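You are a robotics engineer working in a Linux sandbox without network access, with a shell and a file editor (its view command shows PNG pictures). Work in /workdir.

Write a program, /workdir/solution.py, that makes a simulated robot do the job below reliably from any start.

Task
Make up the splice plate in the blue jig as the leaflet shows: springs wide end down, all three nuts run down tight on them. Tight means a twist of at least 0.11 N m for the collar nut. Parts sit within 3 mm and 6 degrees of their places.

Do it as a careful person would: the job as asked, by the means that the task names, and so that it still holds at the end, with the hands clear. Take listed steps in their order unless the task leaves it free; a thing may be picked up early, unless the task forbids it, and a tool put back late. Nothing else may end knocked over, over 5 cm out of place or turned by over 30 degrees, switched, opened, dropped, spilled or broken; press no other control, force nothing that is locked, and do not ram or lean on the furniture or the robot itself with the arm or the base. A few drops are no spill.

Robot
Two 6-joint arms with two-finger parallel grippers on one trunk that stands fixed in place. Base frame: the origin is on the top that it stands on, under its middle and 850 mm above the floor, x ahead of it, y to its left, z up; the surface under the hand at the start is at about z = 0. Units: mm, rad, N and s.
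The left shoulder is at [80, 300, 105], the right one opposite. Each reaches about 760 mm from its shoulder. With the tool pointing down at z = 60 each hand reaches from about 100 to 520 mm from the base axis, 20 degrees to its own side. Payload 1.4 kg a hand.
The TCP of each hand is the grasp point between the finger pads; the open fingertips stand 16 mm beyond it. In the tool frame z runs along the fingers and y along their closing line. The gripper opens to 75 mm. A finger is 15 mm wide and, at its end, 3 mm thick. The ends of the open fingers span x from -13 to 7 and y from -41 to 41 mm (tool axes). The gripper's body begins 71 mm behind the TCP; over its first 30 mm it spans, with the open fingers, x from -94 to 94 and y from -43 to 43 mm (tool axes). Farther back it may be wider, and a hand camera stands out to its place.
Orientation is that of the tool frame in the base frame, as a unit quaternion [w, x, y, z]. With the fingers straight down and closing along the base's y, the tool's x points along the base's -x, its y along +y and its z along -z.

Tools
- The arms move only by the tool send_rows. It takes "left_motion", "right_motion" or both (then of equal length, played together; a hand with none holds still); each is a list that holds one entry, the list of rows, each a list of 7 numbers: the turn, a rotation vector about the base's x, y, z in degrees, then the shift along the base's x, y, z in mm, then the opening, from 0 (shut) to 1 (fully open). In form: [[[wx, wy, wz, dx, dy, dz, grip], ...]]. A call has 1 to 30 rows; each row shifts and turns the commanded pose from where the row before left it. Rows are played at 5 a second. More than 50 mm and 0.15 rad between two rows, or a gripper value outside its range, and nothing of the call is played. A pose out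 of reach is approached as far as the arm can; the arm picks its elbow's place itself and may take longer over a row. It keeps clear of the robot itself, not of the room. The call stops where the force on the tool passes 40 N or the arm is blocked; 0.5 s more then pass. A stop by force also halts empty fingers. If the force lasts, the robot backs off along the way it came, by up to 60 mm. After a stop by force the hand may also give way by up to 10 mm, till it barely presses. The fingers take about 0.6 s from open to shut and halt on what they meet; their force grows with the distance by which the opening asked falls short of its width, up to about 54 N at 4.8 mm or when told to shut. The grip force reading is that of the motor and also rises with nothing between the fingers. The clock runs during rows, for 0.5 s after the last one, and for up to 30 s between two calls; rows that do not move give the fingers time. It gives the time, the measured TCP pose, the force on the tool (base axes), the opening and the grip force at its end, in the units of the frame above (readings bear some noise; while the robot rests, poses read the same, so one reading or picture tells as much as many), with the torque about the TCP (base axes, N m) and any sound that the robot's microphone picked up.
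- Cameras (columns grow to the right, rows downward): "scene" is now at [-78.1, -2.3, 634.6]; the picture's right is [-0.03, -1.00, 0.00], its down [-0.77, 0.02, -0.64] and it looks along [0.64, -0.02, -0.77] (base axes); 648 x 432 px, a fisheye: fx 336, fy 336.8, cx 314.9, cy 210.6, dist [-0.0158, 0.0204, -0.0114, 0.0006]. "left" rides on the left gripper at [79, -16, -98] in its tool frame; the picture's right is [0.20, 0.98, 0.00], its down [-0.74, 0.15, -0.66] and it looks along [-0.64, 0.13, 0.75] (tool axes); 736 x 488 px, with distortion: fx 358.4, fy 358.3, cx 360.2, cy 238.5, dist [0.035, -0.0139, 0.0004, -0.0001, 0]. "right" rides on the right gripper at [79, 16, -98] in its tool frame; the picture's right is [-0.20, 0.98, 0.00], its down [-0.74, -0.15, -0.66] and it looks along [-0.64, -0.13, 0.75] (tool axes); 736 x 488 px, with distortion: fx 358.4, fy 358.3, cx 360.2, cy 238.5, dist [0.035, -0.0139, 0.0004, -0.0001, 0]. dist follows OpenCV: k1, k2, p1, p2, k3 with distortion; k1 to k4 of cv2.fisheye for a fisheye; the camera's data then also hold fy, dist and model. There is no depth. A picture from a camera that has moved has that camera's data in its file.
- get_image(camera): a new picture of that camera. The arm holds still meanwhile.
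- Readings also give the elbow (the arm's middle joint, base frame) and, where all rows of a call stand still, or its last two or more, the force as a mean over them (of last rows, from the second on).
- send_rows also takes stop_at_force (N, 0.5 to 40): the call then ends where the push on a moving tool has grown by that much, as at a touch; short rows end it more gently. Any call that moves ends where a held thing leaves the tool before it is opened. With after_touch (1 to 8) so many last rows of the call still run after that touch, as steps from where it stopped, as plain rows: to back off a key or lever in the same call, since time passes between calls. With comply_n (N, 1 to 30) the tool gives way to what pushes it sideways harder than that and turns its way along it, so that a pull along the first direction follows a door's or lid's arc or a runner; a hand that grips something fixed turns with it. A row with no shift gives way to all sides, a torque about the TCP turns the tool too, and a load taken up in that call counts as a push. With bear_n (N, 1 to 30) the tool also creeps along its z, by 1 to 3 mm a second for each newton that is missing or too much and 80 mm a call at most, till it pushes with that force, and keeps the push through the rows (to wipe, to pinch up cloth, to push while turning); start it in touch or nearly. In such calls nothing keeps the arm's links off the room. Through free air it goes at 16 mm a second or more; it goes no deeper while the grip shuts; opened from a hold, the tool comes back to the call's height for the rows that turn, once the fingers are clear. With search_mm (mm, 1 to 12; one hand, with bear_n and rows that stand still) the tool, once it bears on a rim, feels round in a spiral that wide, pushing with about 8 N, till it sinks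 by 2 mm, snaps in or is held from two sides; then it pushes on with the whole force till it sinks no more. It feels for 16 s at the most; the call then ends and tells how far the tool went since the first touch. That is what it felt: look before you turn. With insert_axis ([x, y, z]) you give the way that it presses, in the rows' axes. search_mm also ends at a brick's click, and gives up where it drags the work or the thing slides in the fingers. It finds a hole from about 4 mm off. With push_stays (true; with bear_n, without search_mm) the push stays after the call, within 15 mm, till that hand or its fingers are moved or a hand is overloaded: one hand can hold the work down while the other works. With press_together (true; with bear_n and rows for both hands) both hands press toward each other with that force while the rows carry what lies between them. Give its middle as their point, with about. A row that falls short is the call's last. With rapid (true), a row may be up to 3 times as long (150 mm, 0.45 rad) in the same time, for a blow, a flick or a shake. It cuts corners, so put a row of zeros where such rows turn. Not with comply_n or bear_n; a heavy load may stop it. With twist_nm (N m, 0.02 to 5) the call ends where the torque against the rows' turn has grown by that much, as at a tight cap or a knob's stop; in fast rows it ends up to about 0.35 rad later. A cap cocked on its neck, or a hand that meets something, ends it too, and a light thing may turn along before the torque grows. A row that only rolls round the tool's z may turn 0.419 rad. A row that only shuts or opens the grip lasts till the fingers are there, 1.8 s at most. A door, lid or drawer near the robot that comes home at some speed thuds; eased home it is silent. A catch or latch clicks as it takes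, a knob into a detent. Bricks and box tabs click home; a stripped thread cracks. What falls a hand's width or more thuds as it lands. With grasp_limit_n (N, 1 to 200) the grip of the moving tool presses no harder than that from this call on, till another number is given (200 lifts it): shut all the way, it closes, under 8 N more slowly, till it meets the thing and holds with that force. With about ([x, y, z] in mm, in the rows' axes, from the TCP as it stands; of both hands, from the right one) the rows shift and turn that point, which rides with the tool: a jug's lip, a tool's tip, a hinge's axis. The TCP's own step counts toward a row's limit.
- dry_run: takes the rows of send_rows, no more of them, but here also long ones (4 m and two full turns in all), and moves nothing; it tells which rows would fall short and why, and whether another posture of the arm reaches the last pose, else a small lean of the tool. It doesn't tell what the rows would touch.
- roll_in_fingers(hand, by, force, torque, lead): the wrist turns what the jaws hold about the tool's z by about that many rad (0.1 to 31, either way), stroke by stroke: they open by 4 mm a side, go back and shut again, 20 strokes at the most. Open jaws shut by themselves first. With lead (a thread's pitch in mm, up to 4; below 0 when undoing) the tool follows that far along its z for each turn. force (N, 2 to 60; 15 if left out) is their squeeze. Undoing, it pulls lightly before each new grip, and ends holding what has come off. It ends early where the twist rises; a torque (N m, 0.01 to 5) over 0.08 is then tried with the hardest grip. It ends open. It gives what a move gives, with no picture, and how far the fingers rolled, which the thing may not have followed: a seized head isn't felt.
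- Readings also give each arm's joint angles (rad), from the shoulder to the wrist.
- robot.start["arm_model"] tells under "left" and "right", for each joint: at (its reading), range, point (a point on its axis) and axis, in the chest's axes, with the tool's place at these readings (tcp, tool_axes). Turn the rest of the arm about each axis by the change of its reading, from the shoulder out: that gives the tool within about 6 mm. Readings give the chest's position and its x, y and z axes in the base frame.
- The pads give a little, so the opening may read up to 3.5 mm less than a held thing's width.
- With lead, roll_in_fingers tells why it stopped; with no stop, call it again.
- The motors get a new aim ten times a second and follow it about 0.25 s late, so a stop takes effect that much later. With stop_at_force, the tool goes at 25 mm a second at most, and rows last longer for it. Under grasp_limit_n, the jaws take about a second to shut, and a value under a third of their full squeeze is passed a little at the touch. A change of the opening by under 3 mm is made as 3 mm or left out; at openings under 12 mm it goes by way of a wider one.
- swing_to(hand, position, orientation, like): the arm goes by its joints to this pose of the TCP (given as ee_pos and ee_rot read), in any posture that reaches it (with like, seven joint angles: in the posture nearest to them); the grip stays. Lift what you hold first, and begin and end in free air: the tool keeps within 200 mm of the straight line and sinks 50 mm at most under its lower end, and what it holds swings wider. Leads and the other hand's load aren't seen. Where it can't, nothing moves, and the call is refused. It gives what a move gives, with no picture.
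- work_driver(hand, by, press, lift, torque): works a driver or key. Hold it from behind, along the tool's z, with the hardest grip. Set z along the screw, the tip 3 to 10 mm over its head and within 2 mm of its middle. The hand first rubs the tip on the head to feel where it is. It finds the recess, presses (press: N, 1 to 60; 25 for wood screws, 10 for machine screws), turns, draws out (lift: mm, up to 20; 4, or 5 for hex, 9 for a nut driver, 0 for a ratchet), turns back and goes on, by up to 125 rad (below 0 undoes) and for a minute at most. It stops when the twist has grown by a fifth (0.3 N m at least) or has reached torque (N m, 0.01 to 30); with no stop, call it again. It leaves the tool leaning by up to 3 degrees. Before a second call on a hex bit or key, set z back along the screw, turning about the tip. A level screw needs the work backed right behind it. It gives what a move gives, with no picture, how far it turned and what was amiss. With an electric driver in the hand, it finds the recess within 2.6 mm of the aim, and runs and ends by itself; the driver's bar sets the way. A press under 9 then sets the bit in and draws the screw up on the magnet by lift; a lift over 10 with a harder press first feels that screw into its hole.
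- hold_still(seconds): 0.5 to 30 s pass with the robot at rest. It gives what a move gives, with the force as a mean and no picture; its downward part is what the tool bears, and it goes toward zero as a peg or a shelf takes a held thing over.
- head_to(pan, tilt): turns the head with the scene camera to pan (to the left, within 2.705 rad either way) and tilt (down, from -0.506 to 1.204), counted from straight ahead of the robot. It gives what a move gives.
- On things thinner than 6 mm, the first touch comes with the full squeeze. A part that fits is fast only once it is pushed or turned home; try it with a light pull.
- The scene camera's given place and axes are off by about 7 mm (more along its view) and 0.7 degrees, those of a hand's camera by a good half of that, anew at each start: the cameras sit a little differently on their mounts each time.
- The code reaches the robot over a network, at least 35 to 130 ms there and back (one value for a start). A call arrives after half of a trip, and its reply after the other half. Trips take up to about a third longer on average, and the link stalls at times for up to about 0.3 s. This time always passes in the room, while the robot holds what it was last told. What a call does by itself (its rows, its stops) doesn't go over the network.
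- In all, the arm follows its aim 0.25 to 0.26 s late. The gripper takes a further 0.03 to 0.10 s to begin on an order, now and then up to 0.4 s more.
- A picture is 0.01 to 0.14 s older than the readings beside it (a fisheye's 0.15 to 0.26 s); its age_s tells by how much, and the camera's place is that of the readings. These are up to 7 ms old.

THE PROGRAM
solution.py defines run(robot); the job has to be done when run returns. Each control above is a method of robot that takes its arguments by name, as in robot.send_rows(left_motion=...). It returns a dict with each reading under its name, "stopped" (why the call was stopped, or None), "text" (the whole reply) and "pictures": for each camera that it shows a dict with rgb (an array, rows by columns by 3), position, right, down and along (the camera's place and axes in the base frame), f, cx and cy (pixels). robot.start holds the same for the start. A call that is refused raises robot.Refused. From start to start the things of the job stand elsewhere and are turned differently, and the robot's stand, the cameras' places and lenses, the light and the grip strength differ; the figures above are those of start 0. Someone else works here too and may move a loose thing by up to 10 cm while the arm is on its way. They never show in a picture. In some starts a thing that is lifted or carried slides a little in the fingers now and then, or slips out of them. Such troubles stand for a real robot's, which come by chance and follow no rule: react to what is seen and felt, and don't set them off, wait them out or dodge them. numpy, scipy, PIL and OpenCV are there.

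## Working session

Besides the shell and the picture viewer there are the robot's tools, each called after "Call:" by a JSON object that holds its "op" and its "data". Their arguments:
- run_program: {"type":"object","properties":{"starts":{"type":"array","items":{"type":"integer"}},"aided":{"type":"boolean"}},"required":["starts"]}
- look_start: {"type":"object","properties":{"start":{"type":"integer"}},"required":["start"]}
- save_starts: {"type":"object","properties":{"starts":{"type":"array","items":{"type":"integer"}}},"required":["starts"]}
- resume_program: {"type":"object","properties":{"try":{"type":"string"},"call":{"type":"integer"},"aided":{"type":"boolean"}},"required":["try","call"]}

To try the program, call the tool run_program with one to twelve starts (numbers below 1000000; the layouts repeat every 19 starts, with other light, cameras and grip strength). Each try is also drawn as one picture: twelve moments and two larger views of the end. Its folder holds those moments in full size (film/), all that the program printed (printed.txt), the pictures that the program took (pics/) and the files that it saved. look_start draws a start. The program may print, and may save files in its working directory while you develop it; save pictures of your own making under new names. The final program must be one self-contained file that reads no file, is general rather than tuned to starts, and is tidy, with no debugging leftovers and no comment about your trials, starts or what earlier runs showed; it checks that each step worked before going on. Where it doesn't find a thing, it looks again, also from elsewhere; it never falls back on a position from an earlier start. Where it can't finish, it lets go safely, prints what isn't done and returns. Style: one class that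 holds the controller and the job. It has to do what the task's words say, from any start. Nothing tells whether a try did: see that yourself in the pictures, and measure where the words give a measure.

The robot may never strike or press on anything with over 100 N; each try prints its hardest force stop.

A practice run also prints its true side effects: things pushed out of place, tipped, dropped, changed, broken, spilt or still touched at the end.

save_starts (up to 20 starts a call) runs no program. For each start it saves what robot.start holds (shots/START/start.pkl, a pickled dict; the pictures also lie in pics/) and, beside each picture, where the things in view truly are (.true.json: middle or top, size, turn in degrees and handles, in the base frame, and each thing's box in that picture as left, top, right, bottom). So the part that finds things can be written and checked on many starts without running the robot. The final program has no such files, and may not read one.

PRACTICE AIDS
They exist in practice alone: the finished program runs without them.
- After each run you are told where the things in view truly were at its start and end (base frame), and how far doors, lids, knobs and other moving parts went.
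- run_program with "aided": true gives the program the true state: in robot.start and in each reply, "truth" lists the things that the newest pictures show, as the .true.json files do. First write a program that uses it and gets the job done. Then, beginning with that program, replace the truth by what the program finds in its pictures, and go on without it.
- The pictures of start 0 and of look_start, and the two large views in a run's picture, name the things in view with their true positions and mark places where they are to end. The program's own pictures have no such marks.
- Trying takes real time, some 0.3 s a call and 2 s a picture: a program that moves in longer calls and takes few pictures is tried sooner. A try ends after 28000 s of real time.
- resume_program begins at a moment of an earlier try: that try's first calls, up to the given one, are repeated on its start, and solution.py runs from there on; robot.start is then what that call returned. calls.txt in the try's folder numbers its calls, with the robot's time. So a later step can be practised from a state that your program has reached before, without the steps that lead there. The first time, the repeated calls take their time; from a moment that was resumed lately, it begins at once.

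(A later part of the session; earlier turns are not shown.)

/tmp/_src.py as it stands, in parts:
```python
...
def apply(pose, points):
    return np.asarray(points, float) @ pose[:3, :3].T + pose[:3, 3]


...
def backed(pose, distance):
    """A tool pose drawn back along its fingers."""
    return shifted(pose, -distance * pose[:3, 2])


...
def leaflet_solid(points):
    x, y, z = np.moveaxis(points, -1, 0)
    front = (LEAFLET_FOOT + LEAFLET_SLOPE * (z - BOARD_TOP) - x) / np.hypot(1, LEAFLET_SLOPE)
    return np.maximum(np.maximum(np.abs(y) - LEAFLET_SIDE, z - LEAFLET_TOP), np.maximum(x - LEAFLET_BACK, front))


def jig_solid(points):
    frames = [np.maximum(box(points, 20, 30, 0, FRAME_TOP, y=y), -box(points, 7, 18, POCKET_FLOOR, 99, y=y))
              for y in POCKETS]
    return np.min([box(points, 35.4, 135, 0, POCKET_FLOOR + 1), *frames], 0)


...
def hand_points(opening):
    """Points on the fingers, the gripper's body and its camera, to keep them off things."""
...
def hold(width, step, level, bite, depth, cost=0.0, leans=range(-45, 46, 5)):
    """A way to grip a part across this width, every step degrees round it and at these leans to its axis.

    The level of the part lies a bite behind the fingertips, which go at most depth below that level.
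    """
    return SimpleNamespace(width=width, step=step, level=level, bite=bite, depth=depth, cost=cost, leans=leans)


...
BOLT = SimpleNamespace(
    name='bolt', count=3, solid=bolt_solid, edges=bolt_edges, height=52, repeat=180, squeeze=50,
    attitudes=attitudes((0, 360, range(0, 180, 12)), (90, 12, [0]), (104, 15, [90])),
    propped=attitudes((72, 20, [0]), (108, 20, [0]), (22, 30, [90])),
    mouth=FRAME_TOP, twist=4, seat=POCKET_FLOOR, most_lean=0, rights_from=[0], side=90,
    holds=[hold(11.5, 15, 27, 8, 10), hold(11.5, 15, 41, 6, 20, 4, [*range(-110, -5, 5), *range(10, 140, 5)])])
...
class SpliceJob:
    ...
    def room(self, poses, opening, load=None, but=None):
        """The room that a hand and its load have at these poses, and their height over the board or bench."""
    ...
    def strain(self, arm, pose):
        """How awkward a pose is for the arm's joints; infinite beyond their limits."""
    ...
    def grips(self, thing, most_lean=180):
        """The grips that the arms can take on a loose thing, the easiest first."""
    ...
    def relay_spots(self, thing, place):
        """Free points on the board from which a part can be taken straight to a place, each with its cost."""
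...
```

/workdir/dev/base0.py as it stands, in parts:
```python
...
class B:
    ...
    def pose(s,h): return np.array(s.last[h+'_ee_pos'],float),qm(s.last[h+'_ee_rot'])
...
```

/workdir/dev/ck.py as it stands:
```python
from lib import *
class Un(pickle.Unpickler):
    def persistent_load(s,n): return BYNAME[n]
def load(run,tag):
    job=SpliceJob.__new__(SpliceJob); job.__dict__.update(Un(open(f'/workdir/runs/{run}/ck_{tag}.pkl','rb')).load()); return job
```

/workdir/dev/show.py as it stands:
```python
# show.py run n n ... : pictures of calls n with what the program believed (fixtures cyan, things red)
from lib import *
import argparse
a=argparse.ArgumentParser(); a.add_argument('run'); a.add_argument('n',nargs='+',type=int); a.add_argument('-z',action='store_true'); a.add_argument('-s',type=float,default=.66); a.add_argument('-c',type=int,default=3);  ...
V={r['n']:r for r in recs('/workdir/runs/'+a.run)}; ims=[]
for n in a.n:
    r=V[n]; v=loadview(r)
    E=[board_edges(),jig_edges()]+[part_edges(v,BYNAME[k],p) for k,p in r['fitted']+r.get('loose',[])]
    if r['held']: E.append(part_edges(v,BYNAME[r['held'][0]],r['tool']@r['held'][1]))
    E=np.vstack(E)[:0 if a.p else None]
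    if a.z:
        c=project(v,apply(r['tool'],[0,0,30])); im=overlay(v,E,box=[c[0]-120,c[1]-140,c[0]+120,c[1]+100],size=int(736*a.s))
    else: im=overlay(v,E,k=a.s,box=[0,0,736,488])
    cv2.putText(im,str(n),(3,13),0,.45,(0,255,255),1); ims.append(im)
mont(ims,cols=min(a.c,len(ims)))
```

View /workdir/v/a.png

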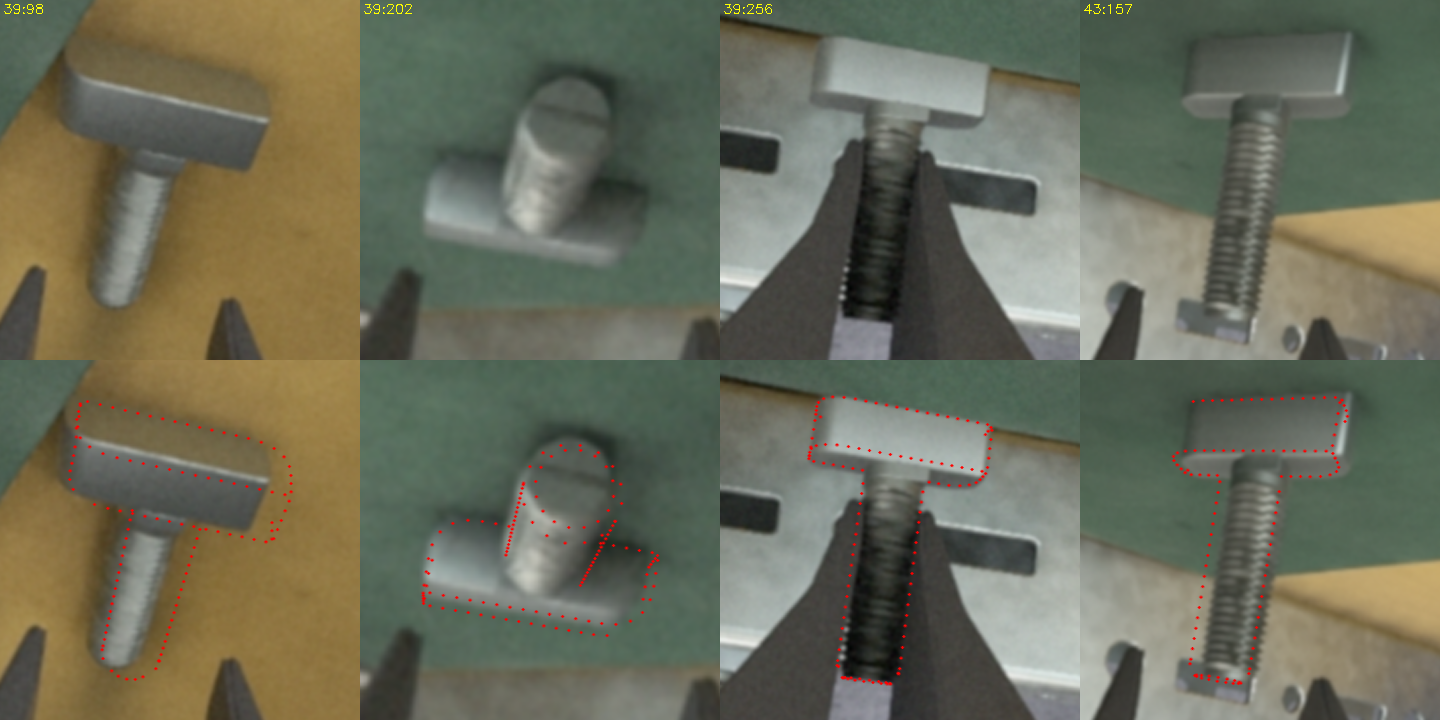

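```bash
cd /workdir/dev; export OMP_NUM_THREADS=1 OPENBLAS_NUM_THREADS=1; cat > t.py <<'E'
from ck import *
import time
job=load('014_start55','bolt-100'); b=[t for t in job.loose if t.kind is BOLT][0]; print(b.pose.round(2))
t=time.time(); G=job.grips(b); print(len(G),time.time()-t)
from collections import Counter
C=Counter(); ok=[]
for g in G:
    p=b.pose@g.pose; s=job.strain(g.arm,p)
    if s==np.inf: C['strain']+=1; continue
    if job.strain(g.arm,backed(p,25))==np.inf: C['backed']+=1; continue
    sp,gr=job.room([p],g.opening,but=b)
    cloud=apply(p,hand_points(round(g.opening)))
    if min(sp,gr)<=0: C['leaflet' if leaflet_solid(cloud).min()<7 else 'jig' if jig_solid(cloud).min()<.5 else 'ground' if gr<=0 else 'parts']+=1; continue
    C['ok']+=1; ok.append((g.arm.side,g.hold.level,g.lean,round(g.yaw),round(sp,1),round(gr,1),round(g.cost,1),round(s,1)))
print(C); print(ok[:20])
t=time.time(); sp=job.relay_spots(b,-100); print([(round(c),s[:2].tolist()) for c,s in sp],time.time()-t)
E
python t.py; python show.py 014_start55 202 205 211 -s .6
```

```text
[[-0.24  0.44  0.87 25.13]
 [ 0.96  0.02  0.26 -6.9 ]
 [ 0.1   0.9  -0.42 37.47]
 [ 0.    0.    0.    1.  ]]
300 0.03923988342285156
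Counter({'strain': 238, 'leaflet': 44, 'ground': 10, 'backed': 4, 'ok': 4})
[('left', 41, 135, 264, np.float64(7.8), np.float64(0.0), np.float64(14.0), np.float64(0.0)), ('right', 41, 135, 264, np.float64(7.8), np.float64(0.0), np.float64(14.0), np.float64(0.0)), ('left', 41, 135, 264, np.float64(7.8), np.float64(0.0), np.float64(18.0), np.float64(0.0)), ('right', 41, 135, 264, np.float64(7.8), np.float64(0.0), np.float64(18.0), np.float64(0.0))]
[(7, [-66.0, -270.0]), (7, [190.0, -390.0]), (9, [-66.0, 0.0]), (9, [-66.0, -30.0]), (9, [-66.0, -60.0]), (10, [-66.0, -90.0]), (10, [-66.0, -120.0]), (13, [190.0, -270.0]), (16, [-66.0, 30.0])] 0.17530417442321777
```

View /workdir/v/a.png

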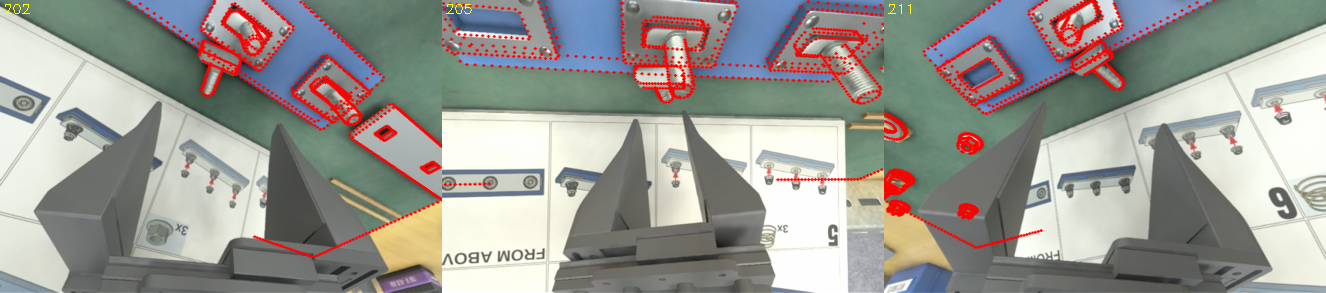

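```bash
cd /workdir; wc -l src/*.py; ls dev runs | head -150
```

```text
   82 src/10_geometry.py
  192 src/20_shapes.py
  175 src/25_parts.py
  246 src/30_vision.py
  157 src/35_recognise.py
   70 src/40_arm.py
  133 src/50_job.py
   91 src/55_motion.py
  224 src/60_plan.py
  152 src/65_moves.py
   89 src/70_measure.py
  146 src/75_handle.py
   62 src/80_nuts.py
  111 src/85_job.py
 1930 total
dev:
base0.py
bias.py
bias2.py
build.sh
busy.py
cal0.pkl
calib0.py
calib1.py
calib2.py
calib3.py
calib4.py
ck.py
dbg.py
det.py
det2.py
det3.py
det4.py
devjob.py
e1.py
e2.py
e3.py
e4.py
e5.py
e6.py
e7.py
fing.py
fing2.py
fing3.py
lg.sh
lib.py
mont.py
mv.py
nutlog.sh
plantest.py
plot.py
raw.py
rec.py
scan2.py
show.py
slides.py
spr2.py
spring.py
surv.py
t.py
table.py
tr.py
truth19.pkl
tune.py
vis0.py
zoom.py

runs:
002_start11
003_start0
004_start0
004_start19
004_start7
004_start8
005_start0
006_start0
007_start0
007_start7
008_start0
008_start7
009_start1
009_start11
009_start13
009_start18
009_start5
009_start8
010_start0
010_start14
011_start0
011_start12
011_start14
011_start9
012_start14
012_start16
012_start9
013_start19
013_start20
013_start24
013_start27
013_start30
013_start32
013_start35
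013_start37
014_start38
014_start39
014_start40
014_start41
014_start43
014_start44
014_start46
014_start49
014_start51
014_start54
014_start55
014_start56
```

```bash
cd /workdir; cat src/10_geometry.py src/20_shapes.py src/25_parts.py
```

```text
"""Make up the splice plate in the blue jig: bolts, plate, washers, springs, nuts.

Everything is planned in the jig's frame: the origin lies on the bench under the middle pocket,
x points to the leaflet, y along the jig and z up. Lengths are in mm, angles in degrees unless
they are joint angles, and poses are 4 x 4 matrices. The arms' readings are several mm and degrees
off, so a joint-space correction is learned from the hand cameras' views of the jig and the board,
and every part is measured by fitting its outline to a close picture before it is gripped or set in.
"""
from contextlib import suppress
from functools import lru_cache
from itertools import groupby, product
from types import SimpleNamespace

import cv2
import numpy as np
from scipy.spatial.transform import Rotation

EX, EY, EZ = np.eye(3)


# ------------------------------------------------------------------------------------- geometry

def turn(axis, degrees):
    """The rotation matrix for a turn about a unit axis."""
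    return Rotation.from_rotvec(np.multiply(axis, degrees), degrees=True).as_matrix()


def pose_of(position=(0, 0, 0), rotation=np.eye(3)):
    pose = np.eye(4)
    pose[:3, :3], pose[:3, 3] = rotation, position
    return pose


def inverse(pose):
    return pose_of(-pose[:3, 3] @ pose[:3, :3], pose[:3, :3].T)


def apply(pose, points):
    return np.asarray(points, float) @ pose[:3, :3].T + pose[:3, 3]


def shifted(pose, shift):
    return pose_of(pose[:3, 3] + shift, pose[:3, :3])


def backed(pose, distance):
    """A tool pose drawn back along its fingers."""
    return shifted(pose, -distance * pose[:3, 2])


def nudged(pose, step):
    """The pose after a step: a shift and a rotation vector about the pose's own origin."""
    return pose_of(pose[:3, 3] + step[:3], turn(step[3:], 1) @ pose[:3, :3])


def step_between(start, end):
    rotation = Rotation.from_matrix(end[:3, :3] @ start[:3, :3].T)
    return np.r_[end[:3, 3] - start[:3, 3], rotation.as_rotvec(degrees=True)]


def unit(vectors):
    return vectors / np.maximum(np.linalg.norm(vectors, axis=-1, keepdims=True), 1e-9)


def lean_of(pose):
    """How far the pose's z axis is from straight up."""
    return np.degrees(np.arccos(np.clip(pose[2, 2], -1, 1)))


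def bearing(vector):
    return np.degrees(np.arctan2(vector[1], vector[0]))


def wrapped(degrees, period=360):
    return (degrees + period / 2) % period - period / 2


def gap(first, second):
    """The level distance between two poses."""
    return np.linalg.norm(first[:2, 3] - second[:2, 3])


# --------------------------------------------------------------------------------------- shapes
# An edge list has a row for each point on an edge: its place and the edge's direction there.
# A solid is a function that tells how far points lie outside a body (below zero inside it).

def polyline(corners, spacing, closed=False):
    corners = np.array(corners, float)
    rows = []
    for start, end in zip(corners, np.roll(corners, -1, 0) if closed else corners[1:]):
        count = max(1, round(np.linalg.norm(end - start) / spacing))
        along = (np.arange(count)[:, None] + 0.5) / count
        rows.append(np.c_[start + along * (end - start), np.tile(unit(end - start), (count, 1))])
    return np.vstack(rows)


def rectangle(x, y, half_x, half_y, z, spacing):
    """A level rectangle, anticlockwise seen from above."""
    return polyline([(x + i * half_x, y + j * half_y, z) for i, j in ((-1, -1), (1, -1), (1, 1), (-1, 1))],
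                    spacing, closed=True)


def circle(radius, z, count):
    angle = np.arange(count) * 2 * np.pi / count
    cos, sin, zero = np.cos(angle), np.sin(angle), np.zeros(count)
    return np.c_[radius * cos, radius * sin, zero + z, -sin, cos, zero]


def flanks(radius, bottom, top, eye, spacing=2.0):
    """The two lines that bound an upright cylinder as seen from the eye."""
    angles = np.arctan2(eye[1], eye[0]) + np.array([-1, 1]) * np.arccos(min(1, radius / (np.hypot(*eye[:2]) + 1e-6)))
    return np.vstack([polyline([(radius * np.cos(angle), radius * np.sin(angle), z) for z in (bottom, top)], spacing)
                      for angle in angles])


def placed(pose, edges):
    return np.c_[apply(pose, edges[:, :3]), edges[:, 3:] @ pose[:3, :3].T]


def box(points, half_x, half_y, bottom, top, x=0.0, y=0.0):
    return np.maximum(np.maximum(np.abs(points[..., 0] - x) - half_x, np.abs(points[..., 1] - y) - half_y),
                      np.maximum(bottom - points[..., 2], points[..., 2] - top))


def tube(points, outer, inner, bottom, top):
    radius = np.hypot(points[..., 0], points[..., 1])
    return np.maximum(np.maximum(radius - outer, inner - radius),
                      np.maximum(bottom - points[..., 2], points[..., 2] - top))


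def unhidden(edges, eye, solid, depth):
    """The edges whose line of sight to the eye does not pass through a solid within depth."""
    path = edges[:, None, :3] + np.geomspace(0.8, depth, 22)[:, None] * unit(eye - edges[:, :3])[:, None]
    return edges[solid(path).min(1) > -0.25]


# The fixtures.

BOARD_TOP, JIG_TOP, FRAME_TOP, POCKET_FLOOR, PITCH = 12.0, 27.8, 36.0, 26.0, 100.0
BOLT_TOP, PLATE_SEAT = POCKET_FLOOR + 52, 37.0
BOARD_X, BOARD_Y = (-100.0, 290.0), 425.0
POCKETS = (PITCH, 0.0, -PITCH)
STRIP_TOP, BLOCK_TOP, BATTEN_TOP = 18.0, 21.0, 24.0
GROUND_HEIGHTS = (0.0, BOARD_TOP, STRIP_TOP, BLOCK_TOP, POCKET_FLOOR + 1, BATTEN_TOP + 6, FRAME_TOP, PLATE_SEAT + 6)
# The wooden blocks, battens and strips that are fixed to the board: x, y, half sizes and top.
RESTS = ([(0, y, 24, 10, BLOCK_TOP) for y in (-255, -320, -385)] + [(0, y, 34, 6, BATTEN_TOP) for y in (233, 353)]
         + [(x, 320, 3, 90, STRIP_TOP) for x in (90.5, 109.5)])
# The fixtures' rounded edges show this far below their tops.
BEVEL = 1.2
LEAFLET_FOOT, LEAFLET_BACK, LEAFLET_SIDE, LEAFLET_TOP, LEAFLET_SLOPE = 96.0, 290.0, 210.0, 277.0, 0.506


def leaflet_solid(points):
    x, y, z = np.moveaxis(points, -1, 0)
    front = (LEAFLET_FOOT + LEAFLET_SLOPE * (z - BOARD_TOP) - x) / np.hypot(1, LEAFLET_SLOPE)
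    return np.maximum(np.maximum(np.abs(y) - LEAFLET_SIDE, z - LEAFLET_TOP), np.maximum(x - LEAFLET_BACK, front))


def jig_solid(points):
    frames = [np.maximum(box(points, 20, 30, 0, FRAME_TOP, y=y), -box(points, 7, 18, POCKET_FLOOR, 99, y=y))
              for y in POCKETS]
    return np.min([box(points, 35.4, 135, 0, POCKET_FLOOR + 1), *frames], 0)


def board_solid(points):
    return np.minimum(points[..., 2], box(points, np.ptp(BOARD_X) / 2, BOARD_Y, -99, BOARD_TOP, np.mean(BOARD_X)))


def about_board(points):
    """The space over and round the board in which loose parts are looked for."""
    return box(points, np.ptp(BOARD_X) / 2 + 50, BOARD_Y + 90, -999, 999, np.mean(BOARD_X) - 28)


def clutter_solid(points):
    """The rest of the bench, where tools and spare parts lie; beside the leaflet it begins farther out."""
    free = np.minimum(about_board(points), box(points, 108, 615, -999, 999, 203))
    return np.maximum(-free, points[..., 2] - 105)


def rests_solid(points):
    return np.min([box(points, half_x, half_y, 0, top, x, y) for x, y, half_x, half_y, top in RESTS], 0)


def fixtures_solid(points):
    return np.min([board_solid(points), rests_solid(points), jig_solid(points)], 0)


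def board_edges():
    edges = rectangle(np.mean(BOARD_X), 0, np.ptp(BOARD_X) / 2, BOARD_Y, BOARD_TOP - BEVEL, 7)
    return edges[(edges[:, 0] < BOARD_X[1] - 1) | (np.abs(edges[:, 1]) > LEAFLET_SIDE + 40)]


def blue_edges(eye):
    """The borders of the jig's blue as seen from the eye, with the blue to their left."""
    rim = rectangle(0, 0, 35.7, 135, JIG_TOP, 5)
    rim[(np.cross(rim[:, 3:], EZ) * (eye - rim[:, :3])).sum(1) > 0, 2] = BOARD_TOP
    frames = np.vstack([rectangle(0, y, 20.2, 30, FRAME_TOP, 4) for y in POCKETS])
    frames[:, 3:] *= -1
    return placed(pose_of(-EZ * BEVEL), np.vstack([rim, frames]))


def jig_edges():
    edges = [rectangle(0, 0, 35.4, 135, JIG_TOP, 5), rectangle(0, 0, 36, 135, BOARD_TOP, 6)]
    edges += [rectangle(0, y, *size) for y in POCKETS
              for size in ((20.2, 30, FRAME_TOP, 3), (7.95, 18.9, FRAME_TOP, 3), (20, 30, JIG_TOP, 6))]
    return placed(pose_of(-EZ * BEVEL), np.vstack(edges))


def fixture_edges():
    """All that the board and the jig show by themselves."""
    edges = [board_edges(), jig_edges()] + [rectangle(*rest[:4], z, 4) for rest in RESTS for z in (BOARD_TOP, rest[4])]
    edges += [rectangle(0, y, 6.4, 17.4, z, 3) for y in POCKETS for z in (POCKET_FLOOR, FRAME_TOP - 4)]
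    edges += [placed(pose_of((x, y + aside, 0)), circle(3, FRAME_TOP, 8))
              for x, y, aside in product((-14.5, 14.5), POCKETS, (-24, 24))]
    return np.vstack(edges)


# The hand, in the tool frame.

FINGER_Z = np.array([-60.0, -48.0, -30.0, -11.0, 0.0, 15.0, 16.0])
FINGER_OUTER = np.array([24.0, 23.5, 16.1, 8.1, 5.95, 3.3, 3.1])
FINGER_INNER = 3.9 * (16 - FINGER_Z) / 68 - 0.4
FINGER_FAR = np.array([-70.0, -62.0, -46.5, -29.9, -20.3, -4.1, -3.0])
FINGER_NEAR, FINGER_TIP, FULL_OPENING = 7.0, 17.5, 75.0


def finger_edges(opening):
    """The edges of both fingers that their own camera sees."""
    edges, tip = [], FINGER_Z[-1]
    for side in (-1, 1):
        inner, outer = side * (opening / 2 + FINGER_INNER), side * (opening / 2 + FINGER_OUTER)
        near = np.full(len(FINGER_Z), FINGER_NEAR)
        edges += [polyline(np.c_[near, outer, FINGER_Z][1:6], 2.5),
                  polyline(np.c_[near, inner, FINGER_Z][[1, 5]], 3),
                  polyline(np.c_[FINGER_FAR, inner, FINGER_Z][[3, 4, 6]], 2.5),
                  polyline([(FINGER_FAR[-1], inner[-1], tip), (FINGER_NEAR - 2, inner[-1], tip)], 1.5),
                  polyline([(FINGER_NEAR, inner[-1], tip), (FINGER_NEAR, outer[-1], tip)], 1.5)]
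    return np.vstack(edges)


def finger_corners(opening, side):
    """One finger's four long edges, each as a row of points."""
    return np.array([np.c_[x, side * (opening / 2 + y), FINGER_Z]
                     for x in (np.full(len(FINGER_Z), FINGER_NEAR), FINGER_FAR) for y in (FINGER_INNER, FINGER_OUTER)])


def finger_solid(points, opening):
    x, y, z = np.moveaxis(points, -1, 0)
    far, inner, outer = (np.interp(z, FINGER_Z, line) for line in (FINGER_FAR, FINGER_INNER, FINGER_OUTER))
    side = np.abs(y) - opening / 2
    return np.max([z - FINGER_Z[-1], x - FINGER_NEAR, far - x, inner - side, side - outer], 0)


def hand_solid(points, opening):
    return np.min([finger_solid(points, opening), box(points, 52, 43, -200, -64, -42),
                   box(points, 26, 38, -125, -73, 70), box(points, 52, opening / 2 + 26, -80, -58, -42)], 0)


@lru_cache(None)
def hand_points(opening):
    """Points on the fingers, the gripper's body and its camera, to keep them off things."""
    def block(*ranges):
        return np.stack(np.meshgrid(*[np.linspace(*limits) for limits in ranges]), -1).reshape(-1, 3)

    fingers = []
    for z in (FINGER_TIP, 9, 0, -11, -22, -34, -46, -60):
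        far, inner, outer = (np.interp(z, FINGER_Z, line) for line in (FINGER_FAR, FINGER_INNER, FINGER_OUTER))
        across = block((far, FINGER_NEAR, 2 + int((FINGER_NEAR - far) / 13)), (inner, outer, 2), (z, z, 1))
        fingers += [(across + [0, opening / 2, 0]) * [1, side, 1] for side in (-1, 1)]
    return np.vstack(fingers + [block((-94, 10, 7), (-43, 43, 6), (-100, -62, 2)),
                                block((45, 96, 4), (-38, 38, 5), (-125, -73, 2)),
                                block((-78, -8, 2), (-35, 35, 2), (-200, -135, 3))])


# The parts. Each has its origin in the middle of its underside and its z axis upward when it is set in.

def bolt_solid(points):
    return np.minimum(box(points, 16, 5.8, 0, 9.5), tube(points, np.minimum(5.8, 56 - points[..., 2]), -9, 0, 52))


def bolt_edges(eye):
    arc = np.radians(np.linspace(180, 90, 5))
    half = np.vstack([np.c_[6 * np.cos(arc) - 11, 6 * np.sin(arc)], (17, 6)])
    edges = [polyline(np.c_[np.vstack([half, -half]), np.full(12, z)], 2, closed=True) for z in (0, 9.5)]
    edges += [polyline([(*corner, 0), (*corner, 9.5)], 2) for corner in (half[-1], -half[-1])]
    brim = circle(5.9, 49.9, 16)
    brim = brim[brim[:, :2] @ unit(eye - EZ * 50)[:2] < 2]
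    return np.vstack(edges + [flanks(5.9, 13, 50, eye), brim, circle(4.6, 52, 16)])


def plate_solid(points):
    holes = np.min([box(points, 9.2, 6.55, -9, 15, x) for x in POCKETS], 0)
    return np.maximum(box(points, 125, 24, 0, 6), -holes)


def plate_edges(_eye):
    return np.vstack([rectangle(0, 0, 125.2, 24.35, z, 4) for z in (0, 6)]
                     + [rectangle(x, 0, 9.2, 6.55, z, 2) for x in POCKETS for z in (0, 6)])


def washer_solid(points):
    return tube(points, 17.9, 8.2, 0, 2.6)


def washer_edges(_eye):
    return np.vstack([circle(17.9, 0, 44), circle(17.9, 3, 44), circle(8.2, 0, 28), circle(8.2, 2.4, 28)])


def spring_solid(points):
    return tube(points, 16 - 0.18 * points[..., 2], 13.6 - 0.18 * points[..., 2], 0, 22)


def spring_edges(eye):
    """Those borders of the coil's wire that stand out against the background."""
    turns = np.linspace(0, 4.78, 330)
    radius, z = np.interp(turns, [0, 4.78], [14.85, 10.45]), np.interp(turns, [0.72, 4.06], [1.1, 21.2])
    wire = np.c_[radius * np.cos(2 * np.pi * turns), radius * np.sin(2 * np.pi * turns), z]
    rays, along = unit(wire - eye), unit(wire[2::2] - wire[:-2:2])
    aside = unit(np.cross(along, rays[1:-1:2]))
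    points, along, aside = np.tile(wire[1:-1:2], (2, 1)), np.tile(along, (2, 1)), np.vstack([aside, -aside])
    nearest = np.minimum((unit(points + 1.8 * aside - eye) @ rays.T).max(1), 1)
    free = np.sqrt(2 - 2 * nearest) * np.linalg.norm(points - eye, axis=1) > 1.6
    return np.c_[points + aside, along][free]


def nut_solid(points):
    z = points[..., 2]
    flats = np.abs(points[..., :2] @ [[0, 0.866, 0.866], [1, 0.5, -0.5]]).max(-1) - 9
    bore = np.interp(z, [0, 1, 11.7, 13], [6.2, 5, 5, 6.2])
    return np.minimum(tube(points, np.interp(z, [1, 4.2], [13, 9]), bore, 0, 4.2),
                      np.maximum(flats, tube(points, 22 - np.maximum(z, 11.6), bore, 0, 13)))


def nut_edges(_eye):
    rim = circle(1, 0, 12)[:, :2] * np.tile([10.4, 9.0], 6)[:, None]
    edges = [polyline(np.c_[rim, np.tile(z, 6)], 2, closed=True) for z in ((3.6, 4.2), (11.6, 12.75))]
    edges += [polyline([(*corner, 3.6), (*corner, 11.6)], 2.5) for corner in rim[::2]]
    return np.vstack(edges + [circle(13, 0, 36), circle(13, 1.1, 36), circle(5.05, 11.7, 20), circle(5.05, 1.3, 20)])


def attitudes(*families):
    """The ways a part may lie, from (tilt, step between the tilt's directions, turns about its own axis)."""
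    return [[turn(EZ, direction) @ turn(EX, tilt) @ turn(EZ, own) for direction in range(0, 360, step) for own in turns]
            for tilt, step, turns in families]


def hold(width, step, level, bite, depth, cost=0.0, leans=range(-45, 46, 5)):
    """A way to grip a part across this width, every step degrees round it and at these leans to its axis.

    The level of the part lies a bite behind the fingertips, which go at most depth below that level.
    """
    return SimpleNamespace(width=width, step=step, level=level, bite=bite, depth=depth, cost=cost, leans=leans)


# Each kind of part:
# - looks the same after a turn of repeat degrees, and is squeezed with that many N;
# - lies in one of its attitudes (the first is upright), or propped on something;
# - enters its place at the height mouth, twisted to and fro by twist if it sticks, and rests at seat;
# - is set in with the width of its first hold, and with the tool leaning by most_lean at most;
# - comes to stand when let go at one of the tilts rights_from, and lies on its side at the tilt side.

BOLT = SimpleNamespace(
    name='bolt', count=3, solid=bolt_solid, edges=bolt_edges, height=52, repeat=180, squeeze=50,
    attitudes=attitudes((0, 360, range(0, 180, 12)), (90, 12, [0]), (104, 15, [90])),
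    propped=attitudes((72, 20, [0]), (108, 20, [0]), (22, 30, [90])),
    mouth=FRAME_TOP, twist=4, seat=POCKET_FLOOR, most_lean=0, rights_from=[0], side=90,
    holds=[hold(11.5, 15, 27, 8, 10), hold(11.5, 15, 41, 6, 20, 4, [*range(-110, -5, 5), *range(10, 140, 5)])])
PLATE = SimpleNamespace(
    name='plate', count=1, solid=plate_solid, edges=plate_edges, height=6, repeat=180, squeeze=200,
    mouth=BOLT_TOP, twist=0.7, seat=PLATE_SEAT, most_lean=30,
    holds=[hold(48, 180, 3, 6, 8), hold(48, 180, 3, 2.7, 2.7, 6)])
WASHER = SimpleNamespace(
    name='washer', count=3, solid=washer_solid, edges=washer_edges, height=3, repeat=15, squeeze=20,
    attitudes=attitudes((0, 360, [0])), propped=attitudes((22, 40, [0])),
    mouth=BOLT_TOP, twist=0, seat=PLATE_SEAT + 6, most_lean=25, rights_from=[0], side=None,
    holds=[hold(36, 15, 1.5, 4, 6), hold(36, 15, 1.5, 1.2, 1.2, 6)])
SPRING = SimpleNamespace(
    name='spring', count=3, solid=spring_solid, edges=spring_edges, height=22, repeat=15, squeeze=15,
    attitudes=attitudes((0, 45, [0]), (102, 20, [0, 180]), (180, 60, [0])), propped=attitudes((30, 30, [0, 120, 240])),
    mouth=BOLT_TOP, twist=0, seat=PLATE_SEAT + 9, most_lean=25,
    rights_from=[0, 15, -15, 30, -30], side=102, holds=[hold(30, 15, 8, 5, 5.5, 0, range(-175, 181, 5))])
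NUT = SimpleNamespace(
    name='nut', count=3, solid=nut_solid, edges=nut_edges, height=13, repeat=60, squeeze=25,
    attitudes=attitudes((0, 360, [0, 15, 30, 45]), (180, 360, [0, 20, 40]), (110, 15, [0])),
    propped=attitudes((37, 30, [0, 30]), (145, 40, [0])),
    mouth=BOLT_TOP, twist=0, seat=BOLT_TOP - 0.5, most_lean=0, rights_from=[0, 20, -20, 40, -40], side=110,
    holds=[hold(19, 60, 8.5, 3.5, 3.8), hold(20, 15, 8.5, 3.5, 3.8, 7),
           hold(26, 30, 0.5, 3.5, 7, 0, [*range(-175, -55, 5), *range(60, 181, 5)])])
PLATE_UNDERSIDE = np.array(list(product(range(-120, 121, 4), range(-20, 21, 5), [0])))
STEPS = (BOLT, PLATE, WASHER, SPRING, NUT)
NOTHING = SimpleNamespace(kind=None, match=0.0)
FAINT, FAIR, SURE = 0.33, 0.45, 0.55
THREAD_LEAD, NUT_DOWN, TIGHT = 1.75, SPRING.seat + SPRING.height, 0.18


@lru_cache(None)
def outermost(edges_of):
    """The points on a part's edges as seen from two sides."""
    return np.vstack([edges_of(EX * 999)[:, :3], edges_of(EY * 999)[:, :3]])


@lru_cache(None)
def skin(edges_of):
    """A sparse set of points on a part."""
    points = outermost(edges_of)
    return points[np.unique(np.round(points / 5), axis=0, return_index=True)[1]]


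def points_on(thing):
    return apply(thing.pose, skin(thing.kind.edges))


def without(things, one):
    return [thing for thing in things if thing is not one]


def middle(kind, pose):
    return apply(pose, EZ * kind.height / 2)


def clash(thing, other):
    """Whether two things that were seen cannot both be there."""
    if PLATE in (thing.kind, other.kind):
        return thing.kind is other.kind
    return np.linalg.norm(middle(thing.kind, thing.pose) - middle(other.kind, other.pose)) < 21


def entry_height(kind):
    """The height of a part's underside below which its pocket or bolt holds it."""
    return max(kind.mouth - 4, kind.seat + 4.5)


def has_entered(thing, place):
    x, y, z = thing.pose[:3, 3]
    return lean_of(thing.pose) < 6 and np.hypot(x, y - place) < 7 and z < entry_height(thing.kind)


def sits(thing, place):
    """Whether a part other than a nut is home; one that was put right before may be a little farther off."""
    x, y, z = thing.pose[:3, 3]
    return (thing.kind is not NUT and has_entered(thing, place) and z < thing.kind.seat + 3
            and np.hypot(x, y - place) < 1.4 + 0.35 * max(1, thing.failures))


def lowest(kind, pose):
    """The height of a part's lowest point."""
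    return apply(pose, outermost(kind.edges))[:, 2].min()
```

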